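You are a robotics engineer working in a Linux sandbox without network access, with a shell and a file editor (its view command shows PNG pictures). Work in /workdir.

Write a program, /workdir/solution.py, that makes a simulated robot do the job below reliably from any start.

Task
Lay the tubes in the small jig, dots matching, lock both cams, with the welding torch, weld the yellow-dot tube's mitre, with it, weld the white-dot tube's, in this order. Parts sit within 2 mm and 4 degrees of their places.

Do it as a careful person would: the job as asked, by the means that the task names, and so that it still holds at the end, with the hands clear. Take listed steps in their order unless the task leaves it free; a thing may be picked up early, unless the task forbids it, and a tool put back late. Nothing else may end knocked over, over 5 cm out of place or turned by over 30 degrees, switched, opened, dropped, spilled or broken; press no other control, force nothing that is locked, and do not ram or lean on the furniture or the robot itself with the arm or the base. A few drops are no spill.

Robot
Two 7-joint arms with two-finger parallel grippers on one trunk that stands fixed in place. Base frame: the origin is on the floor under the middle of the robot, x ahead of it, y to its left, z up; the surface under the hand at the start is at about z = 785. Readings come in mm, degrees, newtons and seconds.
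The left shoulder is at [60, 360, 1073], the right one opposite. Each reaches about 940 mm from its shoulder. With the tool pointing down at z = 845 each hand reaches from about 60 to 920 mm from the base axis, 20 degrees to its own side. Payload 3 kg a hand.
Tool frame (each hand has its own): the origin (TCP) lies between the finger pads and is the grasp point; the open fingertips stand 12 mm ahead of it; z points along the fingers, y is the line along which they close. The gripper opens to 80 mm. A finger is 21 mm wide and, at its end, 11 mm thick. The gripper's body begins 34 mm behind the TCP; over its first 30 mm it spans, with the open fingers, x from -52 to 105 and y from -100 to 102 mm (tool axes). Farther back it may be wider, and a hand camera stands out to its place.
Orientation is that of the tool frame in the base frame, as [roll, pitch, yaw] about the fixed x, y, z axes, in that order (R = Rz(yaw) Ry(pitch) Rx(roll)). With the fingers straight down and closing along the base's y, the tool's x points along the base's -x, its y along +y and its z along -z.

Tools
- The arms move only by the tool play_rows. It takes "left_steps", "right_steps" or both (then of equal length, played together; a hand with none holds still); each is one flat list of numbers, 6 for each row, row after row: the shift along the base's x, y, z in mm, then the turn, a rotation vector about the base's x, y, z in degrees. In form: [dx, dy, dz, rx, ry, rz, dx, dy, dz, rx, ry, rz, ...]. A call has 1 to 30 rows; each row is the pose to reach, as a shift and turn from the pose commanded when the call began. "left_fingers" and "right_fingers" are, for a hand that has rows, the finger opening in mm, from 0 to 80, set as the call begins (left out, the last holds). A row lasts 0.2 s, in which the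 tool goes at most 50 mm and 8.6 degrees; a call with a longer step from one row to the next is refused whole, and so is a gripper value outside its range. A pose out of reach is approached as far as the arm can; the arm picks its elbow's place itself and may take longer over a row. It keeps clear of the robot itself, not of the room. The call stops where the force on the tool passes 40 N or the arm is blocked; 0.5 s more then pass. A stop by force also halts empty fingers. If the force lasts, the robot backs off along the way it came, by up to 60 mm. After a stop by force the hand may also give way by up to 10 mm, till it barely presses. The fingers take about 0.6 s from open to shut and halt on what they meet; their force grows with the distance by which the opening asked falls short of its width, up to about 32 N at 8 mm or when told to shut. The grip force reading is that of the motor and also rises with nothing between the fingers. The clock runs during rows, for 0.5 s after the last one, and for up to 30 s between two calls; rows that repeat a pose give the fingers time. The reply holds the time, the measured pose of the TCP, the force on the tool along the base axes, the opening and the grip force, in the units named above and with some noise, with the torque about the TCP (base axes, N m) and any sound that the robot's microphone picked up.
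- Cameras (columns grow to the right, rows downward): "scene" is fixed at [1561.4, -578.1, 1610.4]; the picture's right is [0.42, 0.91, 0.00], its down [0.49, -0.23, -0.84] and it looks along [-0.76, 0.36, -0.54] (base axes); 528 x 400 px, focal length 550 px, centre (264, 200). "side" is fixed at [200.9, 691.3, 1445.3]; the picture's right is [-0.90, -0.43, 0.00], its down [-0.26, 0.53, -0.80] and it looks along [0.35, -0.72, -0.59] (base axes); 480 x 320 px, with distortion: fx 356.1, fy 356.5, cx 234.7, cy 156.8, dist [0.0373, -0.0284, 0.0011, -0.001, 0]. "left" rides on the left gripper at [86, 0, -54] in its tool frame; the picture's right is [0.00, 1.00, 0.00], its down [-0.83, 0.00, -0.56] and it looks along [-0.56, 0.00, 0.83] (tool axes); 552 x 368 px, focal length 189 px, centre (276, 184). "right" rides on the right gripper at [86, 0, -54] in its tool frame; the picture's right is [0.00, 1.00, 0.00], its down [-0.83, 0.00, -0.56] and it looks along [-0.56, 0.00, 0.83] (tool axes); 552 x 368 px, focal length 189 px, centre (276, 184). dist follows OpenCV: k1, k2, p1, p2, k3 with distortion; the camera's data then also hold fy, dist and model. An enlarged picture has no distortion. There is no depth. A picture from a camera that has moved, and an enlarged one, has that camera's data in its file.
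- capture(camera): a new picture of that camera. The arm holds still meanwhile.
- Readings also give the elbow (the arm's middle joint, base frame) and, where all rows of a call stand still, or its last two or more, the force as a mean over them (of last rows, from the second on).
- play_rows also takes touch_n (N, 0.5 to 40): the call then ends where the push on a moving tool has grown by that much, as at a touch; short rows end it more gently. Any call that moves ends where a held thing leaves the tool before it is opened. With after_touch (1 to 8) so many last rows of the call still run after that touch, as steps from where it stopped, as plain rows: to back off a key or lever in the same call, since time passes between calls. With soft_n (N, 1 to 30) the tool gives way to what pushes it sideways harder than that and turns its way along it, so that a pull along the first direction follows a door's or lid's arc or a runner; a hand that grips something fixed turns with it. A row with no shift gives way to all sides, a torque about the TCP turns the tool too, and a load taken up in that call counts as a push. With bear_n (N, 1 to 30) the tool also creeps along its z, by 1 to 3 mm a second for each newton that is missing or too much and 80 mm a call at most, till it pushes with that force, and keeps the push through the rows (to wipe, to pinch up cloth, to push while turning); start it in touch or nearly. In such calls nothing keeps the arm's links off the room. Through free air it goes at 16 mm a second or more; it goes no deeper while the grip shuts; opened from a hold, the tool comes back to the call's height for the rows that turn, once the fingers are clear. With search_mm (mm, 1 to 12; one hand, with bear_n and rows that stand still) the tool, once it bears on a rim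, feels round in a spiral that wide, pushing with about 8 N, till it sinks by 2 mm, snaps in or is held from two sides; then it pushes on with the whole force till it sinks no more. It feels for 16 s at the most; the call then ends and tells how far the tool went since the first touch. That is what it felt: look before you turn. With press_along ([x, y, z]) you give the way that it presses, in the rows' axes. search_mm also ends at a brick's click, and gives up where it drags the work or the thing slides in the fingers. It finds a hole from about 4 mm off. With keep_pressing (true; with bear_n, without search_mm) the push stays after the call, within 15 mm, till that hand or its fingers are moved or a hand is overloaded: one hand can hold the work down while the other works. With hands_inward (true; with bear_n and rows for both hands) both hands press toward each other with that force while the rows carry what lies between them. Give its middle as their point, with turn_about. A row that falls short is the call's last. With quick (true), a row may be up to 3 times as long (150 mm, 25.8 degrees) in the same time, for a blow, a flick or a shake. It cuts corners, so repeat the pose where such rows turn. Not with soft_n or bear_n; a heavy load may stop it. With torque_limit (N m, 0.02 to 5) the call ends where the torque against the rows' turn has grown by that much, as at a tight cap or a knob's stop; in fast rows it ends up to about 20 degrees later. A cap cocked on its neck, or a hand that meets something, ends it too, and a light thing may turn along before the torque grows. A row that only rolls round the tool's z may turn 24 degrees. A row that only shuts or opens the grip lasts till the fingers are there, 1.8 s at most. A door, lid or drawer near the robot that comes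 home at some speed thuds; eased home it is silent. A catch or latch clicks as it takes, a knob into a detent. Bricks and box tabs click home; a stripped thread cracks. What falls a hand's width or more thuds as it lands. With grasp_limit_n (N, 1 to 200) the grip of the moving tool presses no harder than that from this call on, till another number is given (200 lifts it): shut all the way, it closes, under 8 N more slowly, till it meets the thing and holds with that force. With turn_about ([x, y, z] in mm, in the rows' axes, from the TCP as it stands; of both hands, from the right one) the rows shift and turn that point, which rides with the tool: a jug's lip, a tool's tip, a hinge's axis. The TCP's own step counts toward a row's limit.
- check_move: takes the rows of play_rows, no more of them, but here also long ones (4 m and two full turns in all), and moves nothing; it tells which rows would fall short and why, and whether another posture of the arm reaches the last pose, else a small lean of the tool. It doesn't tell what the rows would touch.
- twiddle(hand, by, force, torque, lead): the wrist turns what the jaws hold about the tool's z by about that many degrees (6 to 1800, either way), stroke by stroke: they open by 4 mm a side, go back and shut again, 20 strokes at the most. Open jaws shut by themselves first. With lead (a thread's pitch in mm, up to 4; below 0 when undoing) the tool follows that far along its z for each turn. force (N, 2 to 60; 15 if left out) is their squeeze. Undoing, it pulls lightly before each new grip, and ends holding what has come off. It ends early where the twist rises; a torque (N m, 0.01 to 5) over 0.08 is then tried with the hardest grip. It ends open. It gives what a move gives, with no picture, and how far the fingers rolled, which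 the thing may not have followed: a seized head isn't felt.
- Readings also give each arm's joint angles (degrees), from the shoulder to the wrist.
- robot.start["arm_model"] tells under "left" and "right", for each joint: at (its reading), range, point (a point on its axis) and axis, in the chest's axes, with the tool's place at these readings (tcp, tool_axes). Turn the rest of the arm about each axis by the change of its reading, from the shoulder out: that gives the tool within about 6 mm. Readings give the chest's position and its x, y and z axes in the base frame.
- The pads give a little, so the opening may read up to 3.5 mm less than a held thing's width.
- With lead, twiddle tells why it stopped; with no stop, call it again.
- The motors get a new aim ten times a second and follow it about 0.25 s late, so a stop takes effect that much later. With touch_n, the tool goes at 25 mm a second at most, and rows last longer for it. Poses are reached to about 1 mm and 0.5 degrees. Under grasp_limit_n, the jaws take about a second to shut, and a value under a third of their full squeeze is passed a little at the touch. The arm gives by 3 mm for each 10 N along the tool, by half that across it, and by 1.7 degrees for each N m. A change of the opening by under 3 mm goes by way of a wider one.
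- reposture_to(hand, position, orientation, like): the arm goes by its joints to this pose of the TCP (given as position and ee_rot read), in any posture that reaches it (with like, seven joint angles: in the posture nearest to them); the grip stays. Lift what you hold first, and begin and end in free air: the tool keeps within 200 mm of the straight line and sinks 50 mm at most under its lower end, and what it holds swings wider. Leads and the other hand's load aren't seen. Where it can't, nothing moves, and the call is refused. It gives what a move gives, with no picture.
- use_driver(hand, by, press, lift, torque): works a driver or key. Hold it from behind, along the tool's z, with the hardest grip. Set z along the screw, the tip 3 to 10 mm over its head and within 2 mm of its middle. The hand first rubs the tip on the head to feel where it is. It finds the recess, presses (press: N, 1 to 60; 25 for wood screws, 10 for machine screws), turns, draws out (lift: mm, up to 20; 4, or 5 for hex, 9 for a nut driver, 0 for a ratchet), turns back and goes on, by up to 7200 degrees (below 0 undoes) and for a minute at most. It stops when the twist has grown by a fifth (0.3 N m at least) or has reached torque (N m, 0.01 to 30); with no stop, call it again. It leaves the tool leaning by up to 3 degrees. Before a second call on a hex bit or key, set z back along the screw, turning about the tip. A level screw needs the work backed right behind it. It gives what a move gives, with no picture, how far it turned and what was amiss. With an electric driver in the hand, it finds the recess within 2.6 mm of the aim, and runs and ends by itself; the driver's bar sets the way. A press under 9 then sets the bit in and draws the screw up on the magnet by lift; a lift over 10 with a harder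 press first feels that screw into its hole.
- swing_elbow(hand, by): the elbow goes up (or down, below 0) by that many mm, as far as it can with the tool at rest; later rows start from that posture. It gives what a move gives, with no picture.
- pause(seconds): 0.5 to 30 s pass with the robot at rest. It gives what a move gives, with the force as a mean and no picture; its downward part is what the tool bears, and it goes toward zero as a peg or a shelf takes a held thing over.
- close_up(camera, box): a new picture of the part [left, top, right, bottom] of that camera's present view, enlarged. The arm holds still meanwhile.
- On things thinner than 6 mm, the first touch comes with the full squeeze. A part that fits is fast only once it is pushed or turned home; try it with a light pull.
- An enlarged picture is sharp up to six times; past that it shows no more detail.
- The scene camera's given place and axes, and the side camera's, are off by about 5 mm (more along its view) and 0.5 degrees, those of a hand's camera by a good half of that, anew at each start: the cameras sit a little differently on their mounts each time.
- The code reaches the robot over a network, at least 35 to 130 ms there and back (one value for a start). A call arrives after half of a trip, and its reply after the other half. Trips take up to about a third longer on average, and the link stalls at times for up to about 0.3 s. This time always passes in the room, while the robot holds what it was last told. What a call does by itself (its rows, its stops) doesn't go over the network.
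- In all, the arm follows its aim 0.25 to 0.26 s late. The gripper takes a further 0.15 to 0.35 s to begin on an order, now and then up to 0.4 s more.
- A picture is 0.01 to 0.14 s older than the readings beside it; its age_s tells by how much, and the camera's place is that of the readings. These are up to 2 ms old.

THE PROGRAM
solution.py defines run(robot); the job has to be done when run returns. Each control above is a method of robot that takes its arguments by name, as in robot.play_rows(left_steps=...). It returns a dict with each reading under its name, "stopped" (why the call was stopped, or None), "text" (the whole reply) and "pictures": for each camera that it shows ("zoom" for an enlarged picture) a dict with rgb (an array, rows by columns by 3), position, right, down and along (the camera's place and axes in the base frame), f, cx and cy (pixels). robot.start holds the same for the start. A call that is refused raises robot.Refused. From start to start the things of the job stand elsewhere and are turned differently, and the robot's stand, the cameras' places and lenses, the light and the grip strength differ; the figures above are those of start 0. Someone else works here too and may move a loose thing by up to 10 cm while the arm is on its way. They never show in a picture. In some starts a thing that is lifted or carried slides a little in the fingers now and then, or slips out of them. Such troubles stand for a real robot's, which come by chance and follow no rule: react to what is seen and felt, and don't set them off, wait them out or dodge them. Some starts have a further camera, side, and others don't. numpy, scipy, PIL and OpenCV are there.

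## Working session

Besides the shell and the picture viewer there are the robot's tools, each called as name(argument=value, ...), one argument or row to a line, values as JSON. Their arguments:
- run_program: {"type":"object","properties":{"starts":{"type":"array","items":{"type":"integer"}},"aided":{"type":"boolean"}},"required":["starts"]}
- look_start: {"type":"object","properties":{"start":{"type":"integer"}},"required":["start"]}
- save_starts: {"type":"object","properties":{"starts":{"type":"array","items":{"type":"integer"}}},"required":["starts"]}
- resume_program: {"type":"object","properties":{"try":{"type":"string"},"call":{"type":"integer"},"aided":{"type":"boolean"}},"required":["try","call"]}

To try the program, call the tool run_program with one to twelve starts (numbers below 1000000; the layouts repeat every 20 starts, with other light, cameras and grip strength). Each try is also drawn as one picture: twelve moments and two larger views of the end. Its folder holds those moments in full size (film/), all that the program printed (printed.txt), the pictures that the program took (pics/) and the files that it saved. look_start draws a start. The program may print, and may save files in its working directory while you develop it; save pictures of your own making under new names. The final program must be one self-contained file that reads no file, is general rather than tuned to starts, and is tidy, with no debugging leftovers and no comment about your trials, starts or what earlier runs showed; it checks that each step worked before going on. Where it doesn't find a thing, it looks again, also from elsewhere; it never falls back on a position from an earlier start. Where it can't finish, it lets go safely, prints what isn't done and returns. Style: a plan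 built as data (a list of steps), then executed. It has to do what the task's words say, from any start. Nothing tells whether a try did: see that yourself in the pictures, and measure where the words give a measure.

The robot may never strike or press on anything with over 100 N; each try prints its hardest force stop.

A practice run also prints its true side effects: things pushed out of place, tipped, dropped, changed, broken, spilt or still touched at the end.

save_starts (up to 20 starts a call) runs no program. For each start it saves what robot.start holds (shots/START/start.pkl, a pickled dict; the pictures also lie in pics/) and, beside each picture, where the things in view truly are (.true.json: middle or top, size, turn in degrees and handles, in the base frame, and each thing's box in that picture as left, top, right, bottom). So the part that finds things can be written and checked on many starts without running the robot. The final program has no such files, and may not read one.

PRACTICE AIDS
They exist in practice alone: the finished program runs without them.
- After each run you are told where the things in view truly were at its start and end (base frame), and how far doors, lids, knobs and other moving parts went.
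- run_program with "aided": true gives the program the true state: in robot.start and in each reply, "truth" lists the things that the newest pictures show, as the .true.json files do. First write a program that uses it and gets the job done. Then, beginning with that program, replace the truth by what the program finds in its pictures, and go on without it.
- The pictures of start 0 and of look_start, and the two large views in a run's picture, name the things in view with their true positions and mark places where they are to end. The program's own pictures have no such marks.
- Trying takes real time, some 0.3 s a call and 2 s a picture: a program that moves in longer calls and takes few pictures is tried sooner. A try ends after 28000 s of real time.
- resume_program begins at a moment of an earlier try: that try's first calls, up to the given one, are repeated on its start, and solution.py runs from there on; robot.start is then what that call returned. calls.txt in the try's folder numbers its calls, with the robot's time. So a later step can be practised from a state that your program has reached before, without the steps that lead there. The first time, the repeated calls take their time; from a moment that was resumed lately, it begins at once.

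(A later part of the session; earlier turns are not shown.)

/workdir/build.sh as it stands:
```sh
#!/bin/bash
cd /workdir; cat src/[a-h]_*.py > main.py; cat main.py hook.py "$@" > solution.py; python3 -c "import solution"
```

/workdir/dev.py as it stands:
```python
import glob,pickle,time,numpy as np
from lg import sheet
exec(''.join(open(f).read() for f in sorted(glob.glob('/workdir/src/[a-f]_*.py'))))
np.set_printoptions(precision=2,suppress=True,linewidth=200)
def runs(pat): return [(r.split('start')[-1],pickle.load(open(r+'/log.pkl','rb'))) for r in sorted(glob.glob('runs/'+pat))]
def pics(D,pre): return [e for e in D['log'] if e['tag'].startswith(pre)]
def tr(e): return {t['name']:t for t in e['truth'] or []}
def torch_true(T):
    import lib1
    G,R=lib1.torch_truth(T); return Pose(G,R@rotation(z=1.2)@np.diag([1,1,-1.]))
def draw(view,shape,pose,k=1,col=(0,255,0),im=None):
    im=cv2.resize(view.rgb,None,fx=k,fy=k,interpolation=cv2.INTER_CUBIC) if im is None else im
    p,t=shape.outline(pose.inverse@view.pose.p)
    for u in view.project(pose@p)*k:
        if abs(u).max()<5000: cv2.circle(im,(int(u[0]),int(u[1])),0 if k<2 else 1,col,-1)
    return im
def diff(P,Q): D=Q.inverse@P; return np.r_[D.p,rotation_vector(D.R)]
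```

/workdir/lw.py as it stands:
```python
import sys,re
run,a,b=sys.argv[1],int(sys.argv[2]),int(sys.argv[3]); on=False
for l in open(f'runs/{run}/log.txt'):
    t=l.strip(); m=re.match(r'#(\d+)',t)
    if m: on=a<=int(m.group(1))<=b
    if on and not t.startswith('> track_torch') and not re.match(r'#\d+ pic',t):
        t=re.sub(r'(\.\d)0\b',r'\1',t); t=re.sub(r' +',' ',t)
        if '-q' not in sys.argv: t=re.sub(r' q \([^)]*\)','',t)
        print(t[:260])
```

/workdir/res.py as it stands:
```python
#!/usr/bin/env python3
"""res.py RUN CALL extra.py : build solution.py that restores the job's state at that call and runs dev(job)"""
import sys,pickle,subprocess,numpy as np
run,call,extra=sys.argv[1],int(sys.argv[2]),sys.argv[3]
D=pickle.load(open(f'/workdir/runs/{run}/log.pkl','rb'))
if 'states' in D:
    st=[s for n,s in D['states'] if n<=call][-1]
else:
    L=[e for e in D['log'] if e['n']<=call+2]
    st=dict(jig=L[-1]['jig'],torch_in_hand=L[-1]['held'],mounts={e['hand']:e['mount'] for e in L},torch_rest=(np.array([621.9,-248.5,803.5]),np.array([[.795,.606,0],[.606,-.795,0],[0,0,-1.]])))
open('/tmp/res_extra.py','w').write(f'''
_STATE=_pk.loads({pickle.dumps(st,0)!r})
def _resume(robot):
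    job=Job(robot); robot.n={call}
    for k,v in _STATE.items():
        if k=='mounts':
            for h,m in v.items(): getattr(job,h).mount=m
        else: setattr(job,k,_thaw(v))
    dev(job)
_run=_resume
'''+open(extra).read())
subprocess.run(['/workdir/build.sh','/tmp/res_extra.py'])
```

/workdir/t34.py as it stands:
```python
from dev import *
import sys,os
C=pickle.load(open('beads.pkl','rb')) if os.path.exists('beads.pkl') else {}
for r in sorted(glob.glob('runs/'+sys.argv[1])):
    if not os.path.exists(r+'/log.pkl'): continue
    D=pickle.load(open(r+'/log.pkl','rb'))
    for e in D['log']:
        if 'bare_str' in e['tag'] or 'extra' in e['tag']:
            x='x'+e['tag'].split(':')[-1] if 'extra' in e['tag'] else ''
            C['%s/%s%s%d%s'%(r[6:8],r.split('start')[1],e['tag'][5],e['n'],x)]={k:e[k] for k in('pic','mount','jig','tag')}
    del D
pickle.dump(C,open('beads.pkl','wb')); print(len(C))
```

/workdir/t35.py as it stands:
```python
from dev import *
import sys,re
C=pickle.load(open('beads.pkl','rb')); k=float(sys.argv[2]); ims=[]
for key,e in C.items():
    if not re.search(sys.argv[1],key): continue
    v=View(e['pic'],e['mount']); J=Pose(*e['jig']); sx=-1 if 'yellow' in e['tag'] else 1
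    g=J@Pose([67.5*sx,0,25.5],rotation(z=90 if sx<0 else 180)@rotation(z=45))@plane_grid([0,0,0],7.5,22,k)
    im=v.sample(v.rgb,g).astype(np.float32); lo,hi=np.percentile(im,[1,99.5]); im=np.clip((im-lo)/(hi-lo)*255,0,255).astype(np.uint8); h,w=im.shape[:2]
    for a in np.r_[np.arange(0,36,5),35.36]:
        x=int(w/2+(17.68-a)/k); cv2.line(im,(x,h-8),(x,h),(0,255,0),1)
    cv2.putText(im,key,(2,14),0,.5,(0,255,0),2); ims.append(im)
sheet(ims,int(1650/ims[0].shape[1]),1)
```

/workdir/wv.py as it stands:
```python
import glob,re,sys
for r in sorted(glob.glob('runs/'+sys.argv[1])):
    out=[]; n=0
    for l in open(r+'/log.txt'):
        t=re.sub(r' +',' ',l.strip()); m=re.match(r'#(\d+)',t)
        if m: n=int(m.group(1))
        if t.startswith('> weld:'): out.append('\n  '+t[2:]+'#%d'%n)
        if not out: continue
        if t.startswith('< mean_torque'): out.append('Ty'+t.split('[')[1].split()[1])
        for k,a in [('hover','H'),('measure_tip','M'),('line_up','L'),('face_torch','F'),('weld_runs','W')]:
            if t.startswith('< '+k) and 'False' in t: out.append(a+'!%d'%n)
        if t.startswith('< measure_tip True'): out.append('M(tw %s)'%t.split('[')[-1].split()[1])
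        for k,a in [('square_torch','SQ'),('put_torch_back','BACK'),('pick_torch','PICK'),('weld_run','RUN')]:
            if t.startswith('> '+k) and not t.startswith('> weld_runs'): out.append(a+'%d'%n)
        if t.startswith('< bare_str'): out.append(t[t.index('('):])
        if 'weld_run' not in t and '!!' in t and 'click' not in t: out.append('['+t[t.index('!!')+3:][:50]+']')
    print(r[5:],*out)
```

```bash
cd /workdir; grep -A8 "> put_torch_back" runs/061_start204/log.txt | grep "(r " | cut -c1-100; python3 res.py 049_start209 24 /tmp/e.py
```

```text
 #41 87.50 play (r 30 (688.10 -291.00 1063.40) F (-0.10 1.00 -7.10) T [ 0.06 -0.08 -0.15] gap 34.80 
 #42 94.20 play (r 30 (691.10 -286.90 1003.00) F (-0.10 0.20 -8.30) T [ 0.06 -0.24 -0.09] gap 34.80 
 #43 100.40 play (r 28 (688.40 -289.10 860.30) F (-0.60 1.00 -5.40) T [0.06 0.2  0.31] gap 34.80 q (
 #44 103.60 play (r 13 (691.20 -288.80 802.60) F (-0.80 -1.90 1.80) T [-0.08  0.16  0.14] gap 34.80 
 #45 106.20 play (r 4 (690.80 -288.40 802.50) F (-0.60 0.70 -0.10) T [-0.01  0.    0.  ] gap 59.90 q
 #46 108.40 play (r 8 (692.50 -287.90 900.70) F (0.50 0.00 -0.70) T [-0.04 -0.04 -0.  ] gap 59.90 q 
 #79 183.60 play (r 30 (690.60 -288.00 1064.30) F (-0.30 0.80 -6.60) T [ 0.03 -0.12 -0.01] gap 35.00
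 #80 190.20 play (r 30 (689.50 -288.00 1003.10) F (-1.00 0.40 -7.60) T [ 0.07 -0.17  0.02] gap 35.00
 #81 196.40 play (r 28 (690.20 -287.40 860.20) F (0.60 0.40 -6.30) T [0.09 0.17 0.22] gap 35.00 q (-
 #82 199.60 play (r 13 (690.60 -290.10 801.90) F (0.50 -0.30 1.10) T [-0.09  0.09 -0.06] gap 34.90 q
 #83 202.20 play (r 4 (690.20 -290.20 801.80) F (0.60 -0.40 0.40) T [ 0.01 -0.04  0.02] gap 59.90 q 
 #84 204.40 play (r 8 (691.10 -290.00 900.10) F (0.10 0.40 0.20) T [-0.04 -0.03 -0.02] gap 59.90 q (
 #117 279.40 play (r 29 (689.60 -287.00 1063.10) F (0.70 1.60 -7.20) T [ 0.05 -0.1  -0.06] gap 34.80
 #118 285.70 play (r 29 (690.70 -289.40 1006.30) F (0.10 1.40 -7.70) T [ 0.1  -0.18  0.05] gap 34.80
 #119 292.10 play (r 29 (690.00 -287.60 860.20) F (0.20 0.60 -5.50) T [0.05 0.17 0.29] gap 34.90 q (
 #120 295.30 play (r 13 (691.40 -288.70 804.40) F (2.80 1.20 4.30) T [-0.07  0.1   0.19] gap 35.00 q
 #121 298.10 play (r 4 (691.20 -289.10 805.00) F (0.80 1.10 -0.50) T [-0.02 -0.01  0.01] gap 59.70 q
 #122 300.30 play (r 8 (690.10 -289.20 898.90) F (0.60 -0.70 0.60) T [ 0.01  0.03 -0.01] gap 59.70 q
```

resume_program(
  try="049_start209",
  call=24,
)

```text
start 209: the program ran to its end; ended at 313 s after 122 calls; force stops 0; side effects: none; picture: runs/062_start209/film.png
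truly, at the start (base frame, mm): mitred bar middle [649.0, 206.0, 797.0], turned -90.0 degrees; yellow-dot tube middle [624.0, 283.0, 797.0], turned -11.0 degrees; white-dot tube middle [627.0, 400.0, 797.0], turned 8.0 degrees; welding torch middle [643.0, -355.0, 801.0], turned -5.0 degrees; yellow cam lever middle [610.0, 60.0, 811.0], turned to 90.0 degrees (shut 0.0, open 90.0); torch cable middle [717.0, -277.0, 824.0]; torch trigger middle [655.0, -336.0, 801.0], turned to -0.0 degrees (shut 0.0, open 8.0); white cam lever middle [720.0, 60.0, 811.0], turned to 90.0 degrees (shut 0.0, open 90.0); angle bracket middle [837.0, -50.0, 804.0], turned -90.0 degrees; fillet base plate middle [820.0, -50.0, 787.0], turned -90.0 degrees
truly, at the end (base frame, mm): mitred bar middle [649.0, 206.0, 797.0], turned -90.0 degrees; yellow-dot tube middle [624.0, 283.0, 797.0], turned -11.0 degrees; white-dot tube middle [627.0, 400.0, 797.0], turned 8.0 degrees; welding torch middle [647.0, -356.0, 798.0], turned -8.0 degrees; torch cable middle [705.0, -299.0, 821.0]; torch trigger middle [659.0, -338.0, 800.0], turned to -0.0 degrees (shut 0.0, open 8.0); gas nozzle middle [516.0, -462.0, 795.0], turned -8.0 degrees; fillet base plate middle [820.0, -50.0, 787.0], turned -90.0 degrees; angle bracket middle [837.0, -50.0, 804.0], turned -90.0 degrees; near clamp arm middle [1019.0, -281.0, 900.0], turned to 1.3 degrees (shut 0.0, open 85.0); white cam lever middle [720.0, 60.0, 811.0], turned to 89.7 degrees (shut 0.0, open 90.0); first ram pusher middle [1002.0, -466.0, 877.0], slid to 21.7 (shut 0.0, open 25.0); near clamp handle middle [1051.0, -281.0, 950.0], turned to -0.0 degrees (shut 0.0, open 60.0); yellow cam lever middle [610.0, 60.0, 811.0], turned to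 90.0 degrees (shut 0.0, open 90.0); tube offcut middle [888.0, -620.0, 800.0], turned -35.0 degrees; channel offcut middle [860.0, 79.0, 810.0], turned -90.0 degrees
truly, parts that move: yellow cam lever turns from 0 (shut) to 90 (open) degrees: 90 at the start, 90 to 90 on the way, 90 at the end; torch trigger turns from 0 (shut) to 8 (open) degrees: -0 at the start, -0 to -0 on the way, -0 at the end; white cam lever turns from 0 (shut) to 90 (open) degrees: 90 at the start, 89.7 to 90 on the way, 89.7 at the end; near clamp arm turns from 0 (shut) to 85 (open) degrees: 1.3 at the start, 1.3 to 1.3 on the way, 1.3 at the end; near clamp handle turns from 0 (shut) to 60 (open) degrees: -0 at the start, -0 to -0 on the way, -0 at the end; first ram pusher slides from 0 (shut) to 25 (open) mm: 21.7 at the start, 21.7 to 21.7 on the way, 21.7 at the end
lifted [ 0.13  0.01 -0.11] twist -5.6 [ 687.6 -284.1 1131.7] [-42.4, 38.4, 39.5, 88.3, 59.7, 97.8, -71.3]
yellow [ 0.07  0.01 -0.15] twist -4.6 [ 734.2  -93.9 1123. ] [-24.5, 45.6, 42.8, 81.3, 64.2, 79.0, -69.2]
laid [-0.   -0.01  0.03] twist -62.4 [ 687.2 -284.5  907.6] [-1.9, 25.6, 9.5, 109.0, -6.0, 45.4, -24.6]
lifted [ 0.11  0.04 -0.07] twist -12.1 [ 694.5 -286.2 1131.2] [-43.6, 40.4, 41.8, 86.8, 58.0, 96.6, -69.9]
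yellow [ 0.07 -0.04 -0.13] twist -12.1 [ 723.5 -127.5 1128.6] [-30.1, 44.0, 45.1, 84.7, 62.9, 81.3, -69.6]
laid [ 0.01  0.   -0.01] twist -59.8 [ 687.3 -284.4  900.4] [-3.3, 26.6, 10.9, 108.7, -7.0, 45.1, -23.4]
lifted [ 0.11  0.04 -0.12] twist -9.4 [ 692.2 -287.2 1131.2] [-45.6, 41.1, 44.5, 87.3, 56.3, 95.7, -69.6]
yellow [ 0.07 -0.01 -0.09] twist -9.4 [ 726.7 -112.9 1127.1] [-29.9, 45.8, 47.6, 84.0, 61.6, 78.6, -69.3]
laid [ 0.01 -0.    0.02] twist -62.2 [ 688.5 -284.3  905.1] [-5.0, 26.5, 12.7, 108.3, -8.1, 46.0, -23.2]
```

```bash
cd /workdir; ./build.sh; diff old/src_048/h_job.py src/h_job.py
```

```text
13a14,15
> # Stages of lifting the torch: its rise, its share of the swing toward the jig, its pitch and its roll.
> LIFTING = [(35, 0, 0, 0), (170, 0, 0, 70), (240, 0.3, 14, 90), (330, 1, 44, 90)]
27,28d28
< # How far the tip gives way, in the right tool's axes, as the trigger is pressed.
< TIP_GIVE = np.array([0.7, 1.0, 0.0])
335c335
<             if angle > 84:
---
>             if angle > 87:
392,396c392,395
<         """Tool poses that raise the torch and only then stand it up, so that its cable unwinds."""
<         place, heading = (rest @ TORCH_GRIP).p, rest.yaw
<         stages = [(50, heading, 4, 0), (130, heading, 8, 0), (200, heading, 14, 40),
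<                   (250, heading - 5, 22, 80), (330, self.jig.yaw + 14, 44, 90)]
<         return [Pose(place + [0, 0, rise], torch_turn(*angles) @ TORCH_GRIP.R) for rise, *angles in stages]
---
>         """Tool poses that roll the torch before they stand it up, which sheds a cable that lies over its neck."""
>         place, swing = (rest @ TORCH_GRIP).p, wrap(self.jig.yaw + PLAIN_STANCE[0] - rest.yaw)
>         return [Pose(place + [0, 0, rise], torch_turn(rest.yaw + share * swing, pitch, roll) @ TORCH_GRIP.R)
>                 for rise, share, pitch, roll in LIFTING]
450c449
<         hand, down = self.right, self.torch_home @ TORCH_GRIP
---
>         hand = self.right
452,453c451,452
<         hand.move(*self.lifting_path(self.torch_home)[:0:-1], down.raised(90), speed=22, turn=6)
<         hand.feel_toward(down.raised(-2), 15, step=5)
---
>         hand.move(*self.lifting_path(self.torch_home.raised(25))[::-1], speed=22, turn=6)
>         hand.feel_toward((self.torch_home @ TORCH_GRIP).raised(-2), 15, step=5)
577c576
<         spot = self.seam_point(part, along) - self.right.pose.R @ TIP_GIVE
---
>         spot = self.seam_point(part, along)
```

run_program(
  starts=[224,221,229,210,202,216],
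)

```text
start 224: the program ran to its end; ended at 818 s after 451 calls; force stops 0; side effects: none; picture: runs/063_start224/film.png
truly, at the start (base frame, mm): mitred bar middle [610.0, 420.0, 797.0], turned -41.0 degrees; yellow-dot tube middle [625.0, 266.0, 797.0], turned 2.0 degrees; white-dot tube middle [672.0, 313.0, 797.0], turned -2.0 degrees; welding torch middle [644.0, -360.0, 801.0], turned -6.0 degrees; torch cable middle [710.0, -282.0, 824.0]; yellow cam lever middle [610.0, 60.0, 811.0], turned to 90.0 degrees (shut 0.0, open 90.0); white cam lever middle [720.0, 60.0, 811.0], turned to 90.0 degrees (shut 0.0, open 90.0); angle bracket middle [837.0, -50.0, 804.0], turned -90.0 degrees; fillet base plate middle [820.0, -50.0, 787.0], turned -90.0 degrees; torch trigger middle [656.0, -341.0, 801.0], turned to -0.0 degrees (shut 0.0, open 8.0); channel offcut middle [860.0, 79.0, 810.0], turned -90.0 degrees
truly, at the end (base frame, mm): mitred bar middle [665.0, -88.0, 807.0], turned -90.0 degrees; yellow-dot tube middle [598.0, -30.0, 807.0], turned -90.0 degrees; white-dot tube middle [732.0, -30.0, 807.0], turned -90.0 degrees; welding torch middle [639.0, -366.0, 798.0], turned -7.0 degrees; gas nozzle middle [510.0, -473.0, 795.0], turned -7.0 degrees; torch trigger middle [652.0, -348.0, 800.0], turned to -0.0 degrees (shut 0.0, open 8.0); torch cable middle [685.0, -308.0, 823.0]; butt joint plate middle [814.0, 390.0, 787.0], turned -90.0 degrees; butt joint plate middle [866.0, 390.0, 787.0], turned -90.0 degrees; yellow cam lever middle [598.0, 72.0, 811.0], turned to 0.1 degrees (shut 0.0, open 90.0)
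truly, parts that move: yellow cam lever turns from 0 (shut) to 90 (open) degrees: 90 at the start, -0 to 90 on the way, 0.1 at the end; white cam lever turns from 0 (shut) to 90 (open) degrees: 90 at the start, 0.1 to 90 on the way, 0.1 at the end; torch trigger turns from 0 (shut) to 8 (open) degrees: -0 at the start, -0 to 3.1 on the way, -0 at the end; near clamp arm turns from 0 (shut) to 85 (open) degrees: 1.3 at the start, 1.3 to 1.3 on the way, 1.3 at the end; near clamp handle turns from 0 (shut) to 60 (open) degrees: -0 at the start, -0 to -0 on the way, -0 at the end; first ram pusher slides from 0 (shut) to 25 (open) mm: 21.7 at the start, 21.7 to 21.7 on the way, 21.7 at the end
The job is done.

start 221: the program ran to its end; ended at 632 s after 411 calls; force stops 0; side effects: none; picture: runs/063_start221/film.png
truly, at the start (base frame, mm): mitred bar middle [435.0, 113.0, 797.0], turned -89.0 degrees; yellow-dot tube middle [464.0, 188.0, 797.0], turned -10.0 degrees; white-dot tube middle [350.0, 308.0, 797.0], turned 63.0 degrees; welding torch middle [436.0, -430.0, 800.0], turned -3.0 degrees; butt joint plate middle [614.0, 340.0, 787.0], turned -90.0 degrees; butt joint plate middle [666.0, 340.0, 787.0], turned -90.0 degrees; box section offcut middle [680.0, 542.0, 812.0], turned 0.0 degrees; channel offcut middle [660.0, 106.0, 810.0], turned -92.0 degrees; torch cable middle [531.0, -333.0, 822.0]; square tube middle [814.0, 512.0, 865.0], turned 0.0 degrees; square tube middle [817.0, 533.0, 865.0], turned 0.0 degrees; angle bracket middle [637.0, -100.0, 804.0], turned -90.0 degrees; square tube middle [820.0, 554.0, 865.0], turned 0.0 degrees; white cam lever middle [520.0, 10.0, 811.0], turned to 90.0 degrees (shut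 0.0, open 90.0); fillet base plate middle [620.0, -100.0, 787.0], turned -90.0 degrees; yellow cam lever middle [410.0, 10.0, 811.0], turned to 90.0 degrees (shut 0.0, open 90.0)
truly, at the end (base frame, mm): mitred bar middle [465.0, -138.0, 807.0], turned -90.0 degrees; yellow-dot tube middle [398.0, -80.0, 807.0], turned -90.0 degrees; white-dot tube middle [532.0, -80.0, 807.0], turned -90.0 degrees; welding torch middle [440.0, -433.0, 799.0], turned -2.0 degrees; torch cable middle [521.0, -344.0, 825.0]; torch trigger middle [450.0, -414.0, 800.0], turned to -0.0 degrees (shut 0.0, open 8.0); butt joint plate middle [614.0, 340.0, 787.0], turned -90.0 degrees; box section offcut middle [680.0, 542.0, 812.0], turned 0.0 degrees; butt joint plate middle [666.0, 340.0, 787.0], turned -90.0 degrees; first ram pusher middle [802.0, -516.0, 877.0], slid to 21.7 (shut 0.0, open 25.0); near clamp arm middle [819.0, -331.0, 900.0], turned to 1.3 degrees (shut 0.0, open 85.0); square tube middle [814.0, 512.0, 865.0], turned 0.0 degrees; near clamp handle middle [851.0, -331.0, 950.0], turned to -0.0 degrees (shut 0.0, open 60.0); square tube middle [817.0, 533.0, 865.0], turned 0.0 degrees; gas nozzle middle [320.0, -551.0, 796.0], turned -2.0 degrees; square tube middle [820.0, 554.0, 865.0], turned 0.0 degrees
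truly, parts that move: white cam lever turns from 0 (shut) to 90 (open) degrees: 90 at the start, 0.4 to 90 on the way, 0.4 at the end; yellow cam lever turns from 0 (shut) to 90 (open) degrees: 90 at the start, 0.8 to 90 on the way, 0.8 at the end; torch trigger turns from 0 (shut) to 8 (open) degrees: -0 at the start, -0 to 1.5 on the way, -0 at the end; near clamp arm turns from 0 (shut) to 85 (open) degrees: 1.3 at the start, 1.3 to 1.3 on the way, 1.3 at the end; near clamp handle turns from 0 (shut) to 60 (open) degrees: -0 at the start, -0 to -0 on the way, -0 at the end; first ram pusher slides from 0 (shut) to 25 (open) mm: 21.7 at the start, 21.7 to 21.7 on the way, 21.7 at the end
The job is done.

start 229: the program ran to its end; ended at 509 s after 308 calls; force stops 0; side effects: none; picture: runs/063_start229/film.png
truly, at the start (base frame, mm): mitred bar middle [649.0, 206.0, 797.0], turned -90.0 degrees; yellow-dot tube middle [624.0, 283.0, 797.0], turned -11.0 degrees; white-dot tube middle [627.0, 400.0, 797.0], turned 8.0 degrees; welding torch middle [643.0, -355.0, 801.0], turned -5.0 degrees; yellow cam lever middle [610.0, 60.0, 811.0], turned to 90.0 degrees (shut 0.0, open 90.0); torch cable middle [717.0, -277.0, 824.0]; white cam lever middle [720.0, 60.0, 811.0], turned to 90.0 degrees (shut 0.0, open 90.0); torch trigger middle [655.0, -336.0, 801.0], turned to -0.0 degrees (shut 0.0, open 8.0); angle bracket middle [837.0, -50.0, 804.0], turned -90.0 degrees; fillet base plate middle [820.0, -50.0, 787.0], turned -90.0 degrees; channel offcut middle [860.0, 79.0, 810.0], turned -90.0 degrees
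truly, at the end (base frame, mm): mitred bar middle [665.0, -88.0, 807.0], turned -90.0 degrees; yellow-dot tube middle [598.0, -30.0, 807.0], turned -90.0 degrees; white-dot tube middle [732.0, -30.0, 807.0], turned -90.0 degrees; welding torch middle [646.0, -359.0, 805.0], turned -3.0 degrees; gas nozzle middle [524.0, -474.0, 812.0], turned -3.0 degrees; torch trigger middle [657.0, -340.0, 805.0], turned to -0.0 degrees (shut 0.0, open 8.0); torch cable middle [749.0, -263.0, 822.0]; butt joint plate middle [814.0, 390.0, 787.0], turned -90.0 degrees; butt joint plate middle [866.0, 390.0, 787.0], turned -90.0 degrees; box section offcut middle [880.0, 592.0, 812.0], turned 0.0 degrees; yellow cam lever middle [598.0, 72.0, 811.0], turned to 1.9 degrees (shut 0.0, open 90.0)
truly, parts that move: yellow cam lever turns from 0 (shut) to 90 (open) degrees: 90 at the start, 1.8 to 90 on the way, 1.9 at the end; white cam lever turns from 0 (shut) to 90 (open) degrees: 90 at the start, -0 to 90 on the way, 0 at the end; torch trigger turns from 0 (shut) to 8 (open) degrees: -0 at the start, -0 to 2.4 on the way, -0 at the end; near clamp arm turns from 0 (shut) to 85 (open) degrees: 1.3 at the start, 1.3 to 1.3 on the way, 1.3 at the end; near clamp handle turns from 0 (shut) to 60 (open) degrees: -0 at the start, -0 to -0 on the way, -0 at the end; first ram pusher slides from 0 (shut) to 25 (open) mm: 21.7 at the start, 21.7 to 21.7 on the way, 21.7 at the end
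The job is done.

start 210: the program ran to its end; ended at 492 s after 276 calls; force stops 0; side effects: none; picture: runs/063_start210/film.png
truly, at the start (base frame, mm): mitred bar middle [603.0, 272.0, 797.0], turned 104.0 degrees; yellow-dot tube middle [582.0, 437.0, 797.0], turned -164.0 degrees; white-dot tube middle [591.0, 357.0, 797.0], turned -170.0 degrees; welding torch middle [631.0, -312.0, 802.0], turned 3.0 degrees; yellow cam lever middle [610.0, 110.0, 811.0], turned to 90.0 degrees (shut 0.0, open 90.0); white cam lever middle [720.0, 110.0, 811.0], turned to 90.0 degrees (shut 0.0, open 90.0); angle bracket middle [837.0, 0.0, 804.0], turned -90.0 degrees; fillet base plate middle [820.0, 0.0, 787.0], turned -90.0 degrees; channel offcut middle [860.0, 129.0, 810.0], turned -90.0 degrees; torch trigger middle [640.0, -292.0, 802.0], turned to -0.0 degrees (shut 0.0, open 8.0); channel offcut middle [860.0, 206.0, 810.0], turned -92.0 degrees; near frame rail middle [996.0, 42.0, 869.0], turned -90.0 degrees; butt joint plate middle [814.0, 440.0, 787.0], turned -90.0 degrees
truly, at the end (base frame, mm): mitred bar middle [665.0, -38.0, 807.0], turned -90.0 degrees; yellow-dot tube middle [598.0, 20.0, 807.0], turned -90.0 degrees; white-dot tube middle [732.0, 20.0, 807.0], turned -90.0 degrees; welding torch middle [634.0, -311.0, 802.0], turned 7.0 degrees; gas nozzle middle [534.0, -446.0, 802.0], turned 7.0 degrees; torch trigger middle [641.0, -290.0, 802.0], turned to -0.0 degrees (shut 0.0, open 8.0); butt joint plate middle [814.0, 440.0, 787.0], turned -90.0 degrees; yellow cam lever middle [598.0, 122.0, 811.0], turned to 0.7 degrees (shut 0.0, open 90.0); butt joint plate middle [866.0, 440.0, 787.0], turned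 -90.0 degrees; earth magnet middle [540.0, -813.0, 816.0], turned -90.0 degrees; white cam lever middle [733.0, 122.0, 811.0], turned to -0.0 degrees (shut 0.0, open 90.0); wire speed dial middle [766.0, -824.0, 1004.0], turned to 120.0 degrees (shut 0.0, open 240.0)
truly, parts that move: yellow cam lever turns from 0 (shut) to 90 (open) degrees: 90 at the start, 0.7 to 90 on the way, 0.7 at the end; white cam lever turns from 0 (shut) to 90 (open) degrees: 90 at the start, -0 to 90 on the way, -0 at the end; torch trigger turns from 0 (shut) to 8 (open) degrees: -0 at the start, -0 to 1.4 on the way, -0 at the end; near clamp arm turns from 0 (shut) to 85 (open) degrees: 1.3 at the start, 1.3 to 1.3 on the way, 1.3 at the end; wire speed dial turns from 0 (shut) to 240 (open) degrees: 120 at the start, 120 to 120 on the way, 120 at the end; near clamp handle turns from 0 (shut) to 60 (open) degrees: -0 at the start, -0 to -0 on the way, -0 at the end; first ram pusher slides from 0 (shut) to 25 (open) mm: 21.7 at the start, 21.7 to 21.7 on the way, 21.7 at the end
The job is done.

start 202: the program ran to its end; ended at 486 s after 257 calls; force stops 0; side effects: none; picture: runs/063_start202/film.png
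truly, at the start (base frame, mm): mitred bar middle [501.0, 124.0, 797.0], turned 60.0 degrees; yellow-dot tube middle [414.0, 231.0, 797.0], turned -156.0 degrees; white-dot tube middle [556.0, 271.0, 797.0], turned -43.0 degrees; welding torch middle [498.0, -421.0, 801.0], turned -4.0 degrees; butt joint plate middle [664.0, 290.0, 787.0], turned -90.0 degrees; white cam lever middle [570.0, -40.0, 811.0], turned to 90.0 degrees (shut 0.0, open 90.0); yellow cam lever middle [460.0, -40.0, 811.0], turned to 90.0 degrees (shut 0.0, open 90.0); butt joint plate middle [716.0, 290.0, 787.0], turned -90.0 degrees; angle bracket middle [687.0, -150.0, 804.0], turned -90.0 degrees; fillet base plate middle [670.0, -150.0, 787.0], turned -90.0 degrees; channel offcut middle [710.0, -21.0, 810.0], turned -90.0 degrees; box section offcut middle [730.0, 492.0, 812.0], turned 0.0 degrees; torch trigger middle [509.0, -402.0, 802.0], turned to -0.0 degrees (shut 0.0, open 8.0); near frame rail middle [846.0, -108.0, 869.0], turned -90.0 degrees; channel offcut middle [710.0, 56.0, 810.0], turned -92.0 degrees
truly, at the end (base frame, mm): mitred bar middle [515.0, -188.0, 807.0], turned -90.0 degrees; yellow-dot tube middle [448.0, -130.0, 807.0], turned -90.0 degrees; white-dot tube middle [582.0, -130.0, 807.0], turned -90.0 degrees; welding torch middle [500.0, -421.0, 802.0], turned -3.0 degrees; torch trigger middle [511.0, -401.0, 802.0], turned to -0.0 degrees (shut 0.0, open 8.0); box section offcut middle [730.0, 492.0, 812.0], turned 0.0 degrees; gas nozzle middle [380.0, -538.0, 802.0], turned -3.0 degrees; butt joint plate middle [664.0, 290.0, 787.0], turned -90.0 degrees; torch cable middle [805.0, -462.0, 848.0]; butt joint plate middle [716.0, 290.0, 787.0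], turned -90.0 degrees; near clamp arm middle [869.0, -381.0, 900.0], turned to 1.3 degrees (shut 0.0, open 85.0); square tube middle [864.0, 462.0, 865.0], turned 0.0 degrees; near clamp handle middle [901.0, -381.0, 950.0], turned to -0.0 degrees (shut 0.0, open 60.0); square tube middle [867.0, 483.0, 865.0], turned 0.0 degrees; first ram pusher middle [852.0, -566.0, 877.0], slid to 21.7 (shut 0.0, open 25.0); square tube middle [870.0, 504.0, 865.0], turned 0.0 degrees
truly, parts that move: white cam lever turns from 0 (shut) to 90 (open) degrees: 90 at the start, -0 to 90 on the way, -0 at the end; yellow cam lever turns from 0 (shut) to 90 (open) degrees: 90 at the start, -0 to 90 on the way, 0 at the end; torch trigger turns from 0 (shut) to 8 (open) degrees: -0 at the start, -0 to 1.8 on the way, -0 at the end; near clamp arm turns from 0 (shut) to 85 (open) degrees: 1.3 at the start, 1.3 to 1.3 on the way, 1.3 at the end; near clamp handle turns from 0 (shut) to 60 (open) degrees: -0 at the start, -0 to -0 on the way, -0 at the end; first ram pusher slides from 0 (shut) to 25 (open) mm: 21.7 at the start, 21.7 to 21.7 on the way, 21.7 at the end
The job is done.

start 216: the program ran to its end; ended at 1170 s after 734 calls; force stops 0; side effects: none; picture: runs/063_start216/film.png
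truly, at the start (base frame, mm): mitred bar middle [537.0, 234.0, 797.0], turned -93.0 degrees; yellow-dot tube middle [494.0, 314.0, 797.0], turned 22.0 degrees; white-dot tube middle [516.0, 455.0, 797.0], turned 25.0 degrees; welding torch middle [531.0, -260.0, 802.0], turned -2.0 degrees; yellow cam lever middle [510.0, 110.0, 811.0], turned to 90.0 degrees (shut 0.0, open 90.0); torch trigger middle [541.0, -240.0, 802.0], turned to -0.0 degrees (shut 0.0, open 8.0); white cam lever middle [620.0, 110.0, 811.0], turned to 90.0 degrees (shut 0.0, open 90.0); angle bracket middle [737.0, 0.0, 804.0], turned -90.0 degrees; fillet base plate middle [720.0, 0.0, 787.0], turned -90.0 degrees; butt joint plate middle [714.0, 440.0, 787.0], turned -90.0 degrees
truly, at the end (base frame, mm): mitred bar middle [565.0, -38.0, 807.0], turned -90.0 degrees; yellow-dot tube middle [498.0, 20.0, 807.0], turned -90.0 degrees; white-dot tube middle [632.0, 20.0, 807.0], turned -90.0 degrees; welding torch middle [529.0, -263.0, 802.0], turned 0.0 degrees; gas nozzle middle [414.0, -385.0, 801.0], turned 0.0 degrees; butt joint plate middle [714.0, 440.0, 787.0], turned -90.0 degrees; torch trigger middle [539.0, -243.0, 802.0], turned to -0.0 degrees (shut 0.0, open 8.0); butt joint plate middle [766.0, 440.0, 787.0], turned -90.0 degrees; tube offcut middle [788.0, -570.0, 800.0], turned -35.0 degrees; box section offcut middle [780.0, 642.0, 812.0], turned 0.0 degrees; torch cable middle [860.0, -328.0, 852.0]; channel offcut middle [760.0, 206.0, 810.0], turned -92.0 degrees; yellow cam lever middle [498.0, 122.0, 811.0], turned to 0.0 degrees (shut 0.0, open 90.0); first ram pusher middle [902.0, -416.0, 877.0], slid to 21.7 (shut 0.0, open 25.0); tube offcut middle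 [785.0, -640.0, 800.0], turned -25.0 degrees; wire speed dial middle [666.0, -824.0, 1004.0], turned to 120.0 degrees (shut 0.0, open 240.0)
truly, parts that move: yellow cam lever turns from 0 (shut) to 90 (open) degrees: 90 at the start, 0 to 90 on the way, 0 at the end; torch trigger turns from 0 (shut) to 8 (open) degrees: -0 at the start, -0 to 3.4 on the way, -0 at the end; white cam lever turns from 0 (shut) to 90 (open) degrees: 90 at the start, 0.5 to 90 on the way, 0.5 at the end; near clamp arm turns from 0 (shut) to 85 (open) degrees: 1.3 at the start, 1.3 to 1.3 on the way, 1.3 at the end; first ram pusher slides from 0 (shut) to 25 (open) mm: 21.7 at the start, 21.7 to 21.7 on the way, 21.7 at the end; wire speed dial turns from 0 (shut) to 240 (open) degrees: 120 at the start, 120 to 120 on the way, 120 at the end; wire feed button slides from 0 (shut) to 3 (open) mm: -0 at the start, -0 to -0 on the way, -0 at the end; gas test button slides from 0 (shut) to 3 (open) mm: -0 at the start, -0 to -0 on the way, -0 at the end
Could not weld the yellow-dot tube's mitre: the yellow-dot tube's mitre could not be welded.
Not done: weld the yellow-dot tube's mitre; weld the white-dot tube's mitre; put the torch back.
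```

```bash
cd /workdir; python3 wv.py '063*'; python3 t34.py '063*'; python3 t35.py '^63' 0.11
```

```text
063_start202 
  weld:yellow#139 Ty-0.05 M(tw 5.5) RUN176 RUN185 () 
  weld:white#195 Ty-0.06 M(tw 5.3) RUN226 RUN235 () BACK245
063_start210 
  weld:yellow#150 Ty-0.04 M(tw 0.8) RUN184 RUN196 () 
  weld:white#206 Ty-0.01 Ty-0.03 M(tw 0.3) RUN248 RUN254 () BACK264
063_start216 
  weld:yellow#244 Ty0.08 Ty0.02 Ty-0.06 M(tw 12.2) L!300 W!305 Ty0.06 Ty-0.04 M(tw 9.8) RUN353 RUN359 ((0.50 2.30) (5.50 33.30)) Ty-0.01 Ty-0.02 Ty-0.04 M(tw 6.2) L!428 W!433 BACK433 PICK440 [right hand out of reach, approached as far as the ] Ty-0.01 Ty-0.03 M(tw 7.1) RUN499 RUN514 ((7.50 20.30) (23.50 33.30)) Ty-0.1 Ty-0.05 Ty-0.04 M(tw 0.1) L!577 W!582 Ty-0.07 Ty-0.07 M(tw 0.9) RUN630 RUN645 ((9.50 14.30) (23.50 26.30)) Ty-0.09 Ty-0.07 M(tw 0.4) RUN703 RUN712 ((9.50 16.30) (23.50 28.30))
063_start221 
  weld:yellow#145 Ty-0.03 Ty-0.04 Ty-0.04 Ty-0.04 Ty-0.06 Ty-0.04 Ty-0.07 M(tw -3.4) RUN248 RUN257 () 
  weld:white#267 Ty-0.08 Ty-0.06 Ty-0.08 Ty-0.07 Ty-0.07 Ty-0.05 Ty-0.08 Ty-0.05 M(tw -0.4) RUN381 L!390 () BACK399
063_start224 
  weld:yellow#274 Ty-0. Ty-0.01 Ty-0.02 M(tw 10.5) RUN336 RUN345 () 
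  weld:white#355 Ty0.06 Ty0.03 Ty0.01 M(tw 10.2) RUN417 RUN429 () BACK439
063_start229 
  weld:yellow#140 Ty-0. Ty-0. Ty-0.01 M(tw -0.1) RUN193 RUN208 () 
  weld:white#218 Ty0.01 Ty0.02 Ty0.02 M(tw -0.1) RUN274 RUN286 () BACK296 [stopped in row 13 (right hand): the force on the t]
142
```

View /workdir/v/m.png

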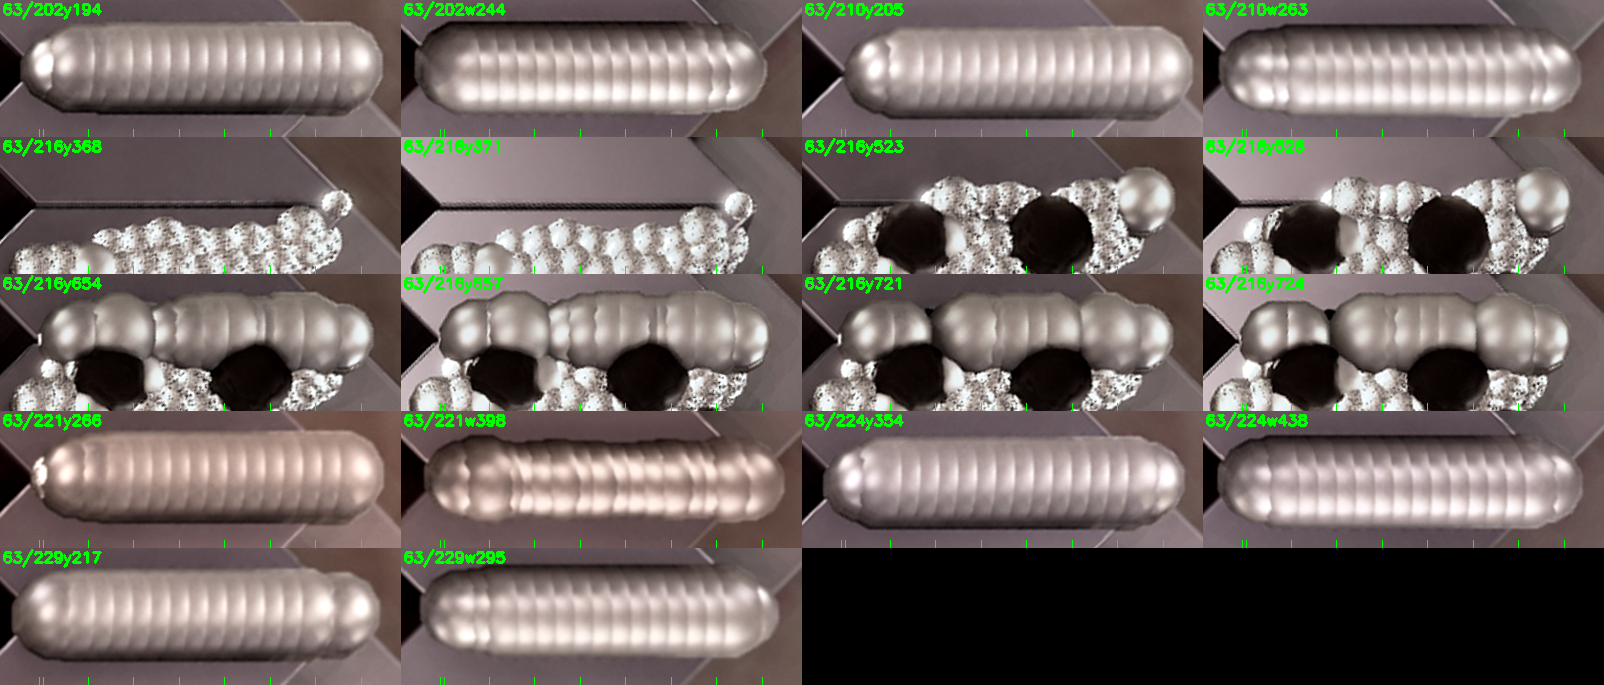

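```bash
cd /workdir; python3 lw.py 063_start216 236 362 | grep -vE "^> (mean|better|face|back)|^< (back|face)" | cut -c1-250
```

```text
#236 436.6 play (r 12 (569.3 -183.5 859.4) F (-0.5 -0.1 0.0) T [-0.01 -0.01 0.01] gap 60.1)
#239 439.0 play (r 2 (571.3 -184.1 836.9) F (0.1 0.0 -0.3) T [ 0.01 -0.02 0.01] gap 60.1)
#240 441.1 play (r 7 (572.4 -186.7 802.4) F (-1.4 0.0 0.1) T [ 0.05 0.01 -0.02] gap 60.1)
#241 442.9 play (r 4 (572.4 -186.3 802.6) F (-0.7 -0.3 0.2) T [ 0.01 0.06 -0.07] gap 34.9)
#242 448.9 play (r 27 (572.7 -186.0 974.3) F (0.2 0.4 -5.3) T [ 0.18 0.12 -0.26] gap 35.1)
#243 454.9 play (r 27 (570.9 -183.8 1032.6) F (-0.6 -0.2 -5.5) T [ 0.15 0.13 -0.09] gap 35.1)
#244 460.5 play (r 25 (572.3 -185.3 1131.9) F (0.4 -0.2 -6.0) T [0.03 0.08 0.2 ] gap 35.1)
< pick_torch None
< take_torch None
> weld:yellow
> take_torch
< take_torch None
> hover:yellow
< track_torch False tip in hand [255.46 -89.04 75.38] <[12.2 -0.4 5.1] [ -0.3 16.1 179.1]>
< better_stance:yellow [12. 44. 2.]
#247 464.0 play (r 8 (631.2 -95.7 1097.7) F (-0.3 -0.5 -5.7) T [0.03 0.08 0.21] gap 35.1)
< track_torch True tip in hand [255.47 -89.02 75.33] <[12.2 -0.4 5. ] [ -0.3 16.1 179.1]>
< mean_torque [0.03 0.08 0.22]
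< track_torch True tip in hand [255.51 -88.96 75.26] <[12.2 -0.4 5. ] [ -0.3 16.1 179.1]>
< better_stance:yellow [13.79 45.39 -1.03]
#258 474.4 play (r 3 (626.9 -78.9 1105.0) F (0.8 -0.5 -6.6) T [0.01 0. 0.31] gap 35.1)
< track_torch True tip in hand [255.53 -88.94 75.23] <[12.2 -0.4 5. ] [ -0.3 16.1 179.1]>
< mean_torque [0.02 0.02 0.25]
< track_torch True tip in hand [255.51 -88.96 75.26] <[12.2 -0.4 5. ] [ -0.3 16.1 179.1]>
< better_stance:yellow [15.28 46.54 -3.55]
#269 485.1 play (r 3 (623.2 -65.0 1110.7) F (0.6 -0.4 -7.1) T [ 0.03 -0.1 0.26] gap 35.1)
< track_torch True tip in hand [255.53 -88.95 75.22] <[12.2 -0.4 5. ] [ -0.3 16.1 179.1]>
< mean_torque [ 0.03 -0.06 0.29]
< track_torch True tip in hand [255.57 -88.76 75.3 ] <[12.2 -0.3 5. ] [ -0.3 16.1 179.1]>
< hover:yellow True
> measure_tip
#280 498.1 play (l 16 (358.6 34.8 1079.2) F (0.1 0.1 0.0) T [ 0.03 -0.01 0.04] gap 30.5)
#283 502.7 play (l 13 (495.9 112.3 1080.3) F (-0.1 0.6 0.6) T [-0.02 0. 0.01] gap 30.5)
< track_torch True tip in hand [255.58 -88.55 75.51] <[12.2 -0.3 5.1] [ -0.3 16.1 179.2]>
< measure_tip True tip in hand [261.99 -87.63 55.35] <[13.5 -0.3 4.4] [ -2.1 12.2 179.4]>
> weld_runs:yellow
#288 508.1 play (r 6 (610.0 -53.7 1085.2) F (0.0 -0.1 -6.9) T [ 0.05 -0.03 0.27] gap 35.1)
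#289 509.7 play (l 5 (541.5 204.4 1077.2) F (1.1 -0.1 0.0) T [ 0.04 0.01 -0.02] gap 70.5)
#290 512.0 repo (l 0 (544.1 204.7 1077.4) F (-0.5 -0.7 -1.1) T [ 0.02 0.02 -0.03] gap 70.5)
#291 514.9 play (l 11 (573.4 -2.5 1059.2) F (-0.3 -0.6 -0.6) T [-0.03 0.02 -0.03] gap 70.5)
#292 517.7 play (l 11 (580.7 -51.2 1055.8) F (0.2 0.5 0.8) T [-0.01 0.01 0. ] gap 70.5)
> line_up:yellow
< track_torch True tip in hand [262.05 -87.49 55.27] <[13.5 -0.2 4.4] [ -2.1 12.2 179.4]>
#295 521.7 play (l 11 (578.1 -54.4 1046.1) F (0.9 1.1 -1.3) T [-0.03 -0.05 -0.02] gap 70.7) (r 11 (609.3 -54.0 1073.6) F (-1.6 -1.4 -6.2) T [ 0.03 -0.03 0.34] gap 35.1)
< track_torch True tip in hand [262.05 -87.34 55.46] <[13.5 -0.2 4.4] [ -2.1 12.3 179.4]>
#298 525.2 play (l 8 (577.3 -53.3 1047.7) F (2.8 -0.4 -0.5) T [-0.02 0.01 -0.01] gap 70.9) (r 8 (611.3 -54.4 1072.7) F (-1.7 0.0 -5.8) T [ 0.01 -0.04 0.37] gap 35.1)
< track_torch False tip in hand [254.47 -86.04 82.82] <[12.2 -0.1 5.7] [ -0.1 17.7 179.7]>
< line_up:yellow False
#301 527.5 play (l 2 (579.8 -53.1 1045.4) F (0.9 -1.0 -0.9) T [-0.01 0.01 -0.01] gap 70.5)
#302 530.9 play (l 14 (544.3 203.8 1066.9) F (-0.5 0.9 0.2) T [ 0.04 -0. 0.01] gap 70.3)
#303 531.9 play (l 2 (544.4 203.8 1066.9) F (-0.1 -0.6 -0.2) T [-0.01 -0. -0.02] gap 70.3)
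#304 534.8 repo (l 0 (544.8 203.4 1067.3) F (-0.7 -0.3 0.0) T [0.01 0.02 0.03] gap 70.3)
#305 538.8 play (r 17 (610.7 -224.4 1123.9) F (-0.4 0.0 -7.1) T [-0. 0.1 0.23] gap 35.1)
< weld_runs:yellow False
> take_torch
< take_torch None
> hover:yellow
< track_torch True tip in hand [256.84 -82.8 78.47] <[12.4 0.2 5.4] [ -0. 16.7 -179.6]>
< better_stance:yellow [12. 44. 2.]
#308 542.5 play (r 9 (637.4 -96.2 1093.5) F (0.3 0.4 -6.3) T [0.06 0.07 0.22] gap 35.1)
< track_torch False tip in hand [261.11 -82.12 62.13] <[12.5 0.2 3.9] [ 0.1 13.2 -179.5]>
< mean_torque [0.04 0.06 0.19]
< track_torch True tip in hand [261.25 -82.17 61.45] <[12.5 0.2 3.8] [ 0.1 13. -179.5]>
< better_stance:yellow [13.79 45.39 -1.03]
#319 553.1 play (r 4 (632.3 -62.6 1106.0) F (-0.3 -0.3 -6.6) T [ 0.01 -0.03 0.22] gap 35.1)
< track_torch True tip in hand [261.24 -82.13 61.54] <[12.5 0.2 3.8] [ 0.1 13.1 -179.5]>
< mean_torque [ 0.04 -0.04 0.25]
< track_torch True tip in hand [261.28 -82. 61.54] <[12.5 0.2 3.8] [ 0.1 13.1 -179.4]>
< hover:yellow True
> measure_tip
#330 564.9 play (l 10 (357.9 37.8 1080.9) F (-0.3 0.1 -0.9) T [ 0.02 -0.02 0.02] gap 70.3)
#333 569.3 play (l 13 (494.9 116.0 1083.3) F (-1.0 -0.5 -0.1) T [ 0.01 -0.02 0.02] gap 70.3)
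< track_torch True tip in hand [261.23 -81.85 61.93] <[12.5 0.2 3.9] [ 0.1 13.1 -179.4]>
< measure_tip True tip in hand [266.04 -81.32 43.4 ] <[13.6 0.3 3.3] [ -2.2 9.8 -179.3]>
> weld_runs:yellow
#338 574.7 play (r 6 (621.8 -55.4 1077.7) F (-0.9 -0.8 -6.3) T [0.07 0.01 0.21] gap 35.1)
#339 576.4 play (l 5 (566.1 201.3 1068.8) F (0.0 -1.3 -0.3) T [ 0.01 0.01 -0.01] gap 70.3)
#340 578.7 repo (l 0 (565.4 204.4 1069.5) F (-1.0 0.4 -0.1) T [-0.03 0.02 -0.01] gap 70.3)
#341 581.4 play (l 10 (585.3 -3.4 1052.8) F (0.3 0.2 -0.2) T [-0.02 -0.01 -0.01] gap 70.3)
#342 584.2 play (l 11 (592.1 -54.9 1049.3) F (-0.3 -0.1 0.5) T [-0. -0.03 -0. ] gap 70.3)
> line_up:yellow
< track_torch True tip in hand [266.06 -81.23 43.44] <[13.6 0.3 3.3] [ -2.2 9.8 -179.3]>
#345 588.3 play (l 11 (587.3 -52.9 1041.6) F (-0.3 -0.3 0.9) T [-0.02 0.04 -0.03] gap 70.3) (r 11 (619.7 -55.4 1068.3) F (0.2 -0.1 -7.1) T [0.04 0. 0.25] gap 35.1)
< track_torch True tip in hand [266.06 -81.21 43.51] <[13.6 0.3 3.3] [ -2.2 9.8 -179.3]>
#348 591.8 play (l 8 (587.1 -53.1 1043.7) F (2.0 -0.3 -1.6) T [ 0.04 -0. 0.03] gap 71.0) (r 8 (621.1 -54.7 1068.1) F (-2.9 0.6 -5.4) T [ 0.02 -0.01 0.32] gap 35.1)
< track_torch True tip in hand [266.05 -81.12 43.73] <[13.6 0.3 3.3] [ -2.2 9.9 -179.3]>
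#351 595.2 play (l 8 (588.0 -55.3 1040.1) F (0.2 -0.1 -0.3) T [-0.01 0. -0.02] gap 70.5) (r 8 (621.2 -55.8 1067.4) F (0.5 0.2 -5.5) T [0.05 0.03 0.23] gap 35.1)
< track_torch True tip in hand [266.05 -81.12 43.72] <[13.6 0.3 3.3] [ -2.2 9.9 -179.3]>
< line_up:yellow True
> weld_run:yellow
#354 603.1 play (l 30 (614.2 -29.4 1041.4) F (0.0 0.4 -0.2) T [-0.02 -0. -0. ] gap 70.4) (r 30 (645.0 -33.4 1067.5) F (-0.1 -0.3 -6.4) T [0.08 0.01 0.2 ] gap 35.1) !! heard: click
< weld_run:yellow None
> line_up:yellow
< track_torch True tip in hand [265.57 -79.52 49.18] <[13.5 0.5 3.8] [ -2.2 11. -178.9]>
#357 608.6 play (l 18 (594.0 -56.0 1039.9) F (0.7 0.9 -0.7) T [ 0.02 -0.03 -0.01] gap 70.4) (r 18 (627.0 -57.7 1066.2) F (-1.3 -0.3 -6.0) T [0.05 0.04 0.2 ] gap 35.1)
< track_torch True tip in hand [265.6 -79.42 49.14] <[13.5 0.5 3.8] [ -2.2 11. -178.9]>
< line_up:yellow True
> weld_run:yellow
#360 613.1 play (l 13 (610.0 -38.2 1037.9) F (0.5 -0.7 0.5) T [ 0. -0. 0.03] gap 70.4) (r 13 (642.8 -42.1 1067.0) F (-0.1 -0.1 -6.1) T [0.06 0.06 0.18] gap 35.1) !! heard: click
< weld_run:yellow None
#361 614.2 play (l 2 (612.5 -37.8 1035.2) F (0.1 -0.5 -1.0) T [-0.01 -0.01 0.03] gap 70.4)
#362 617.8 play (l 15 (587.0 219.9 1055.0) F (-0.3 -0.4 -0.2) T [-0.04 -0.01 -0.06] gap 70.4)
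```

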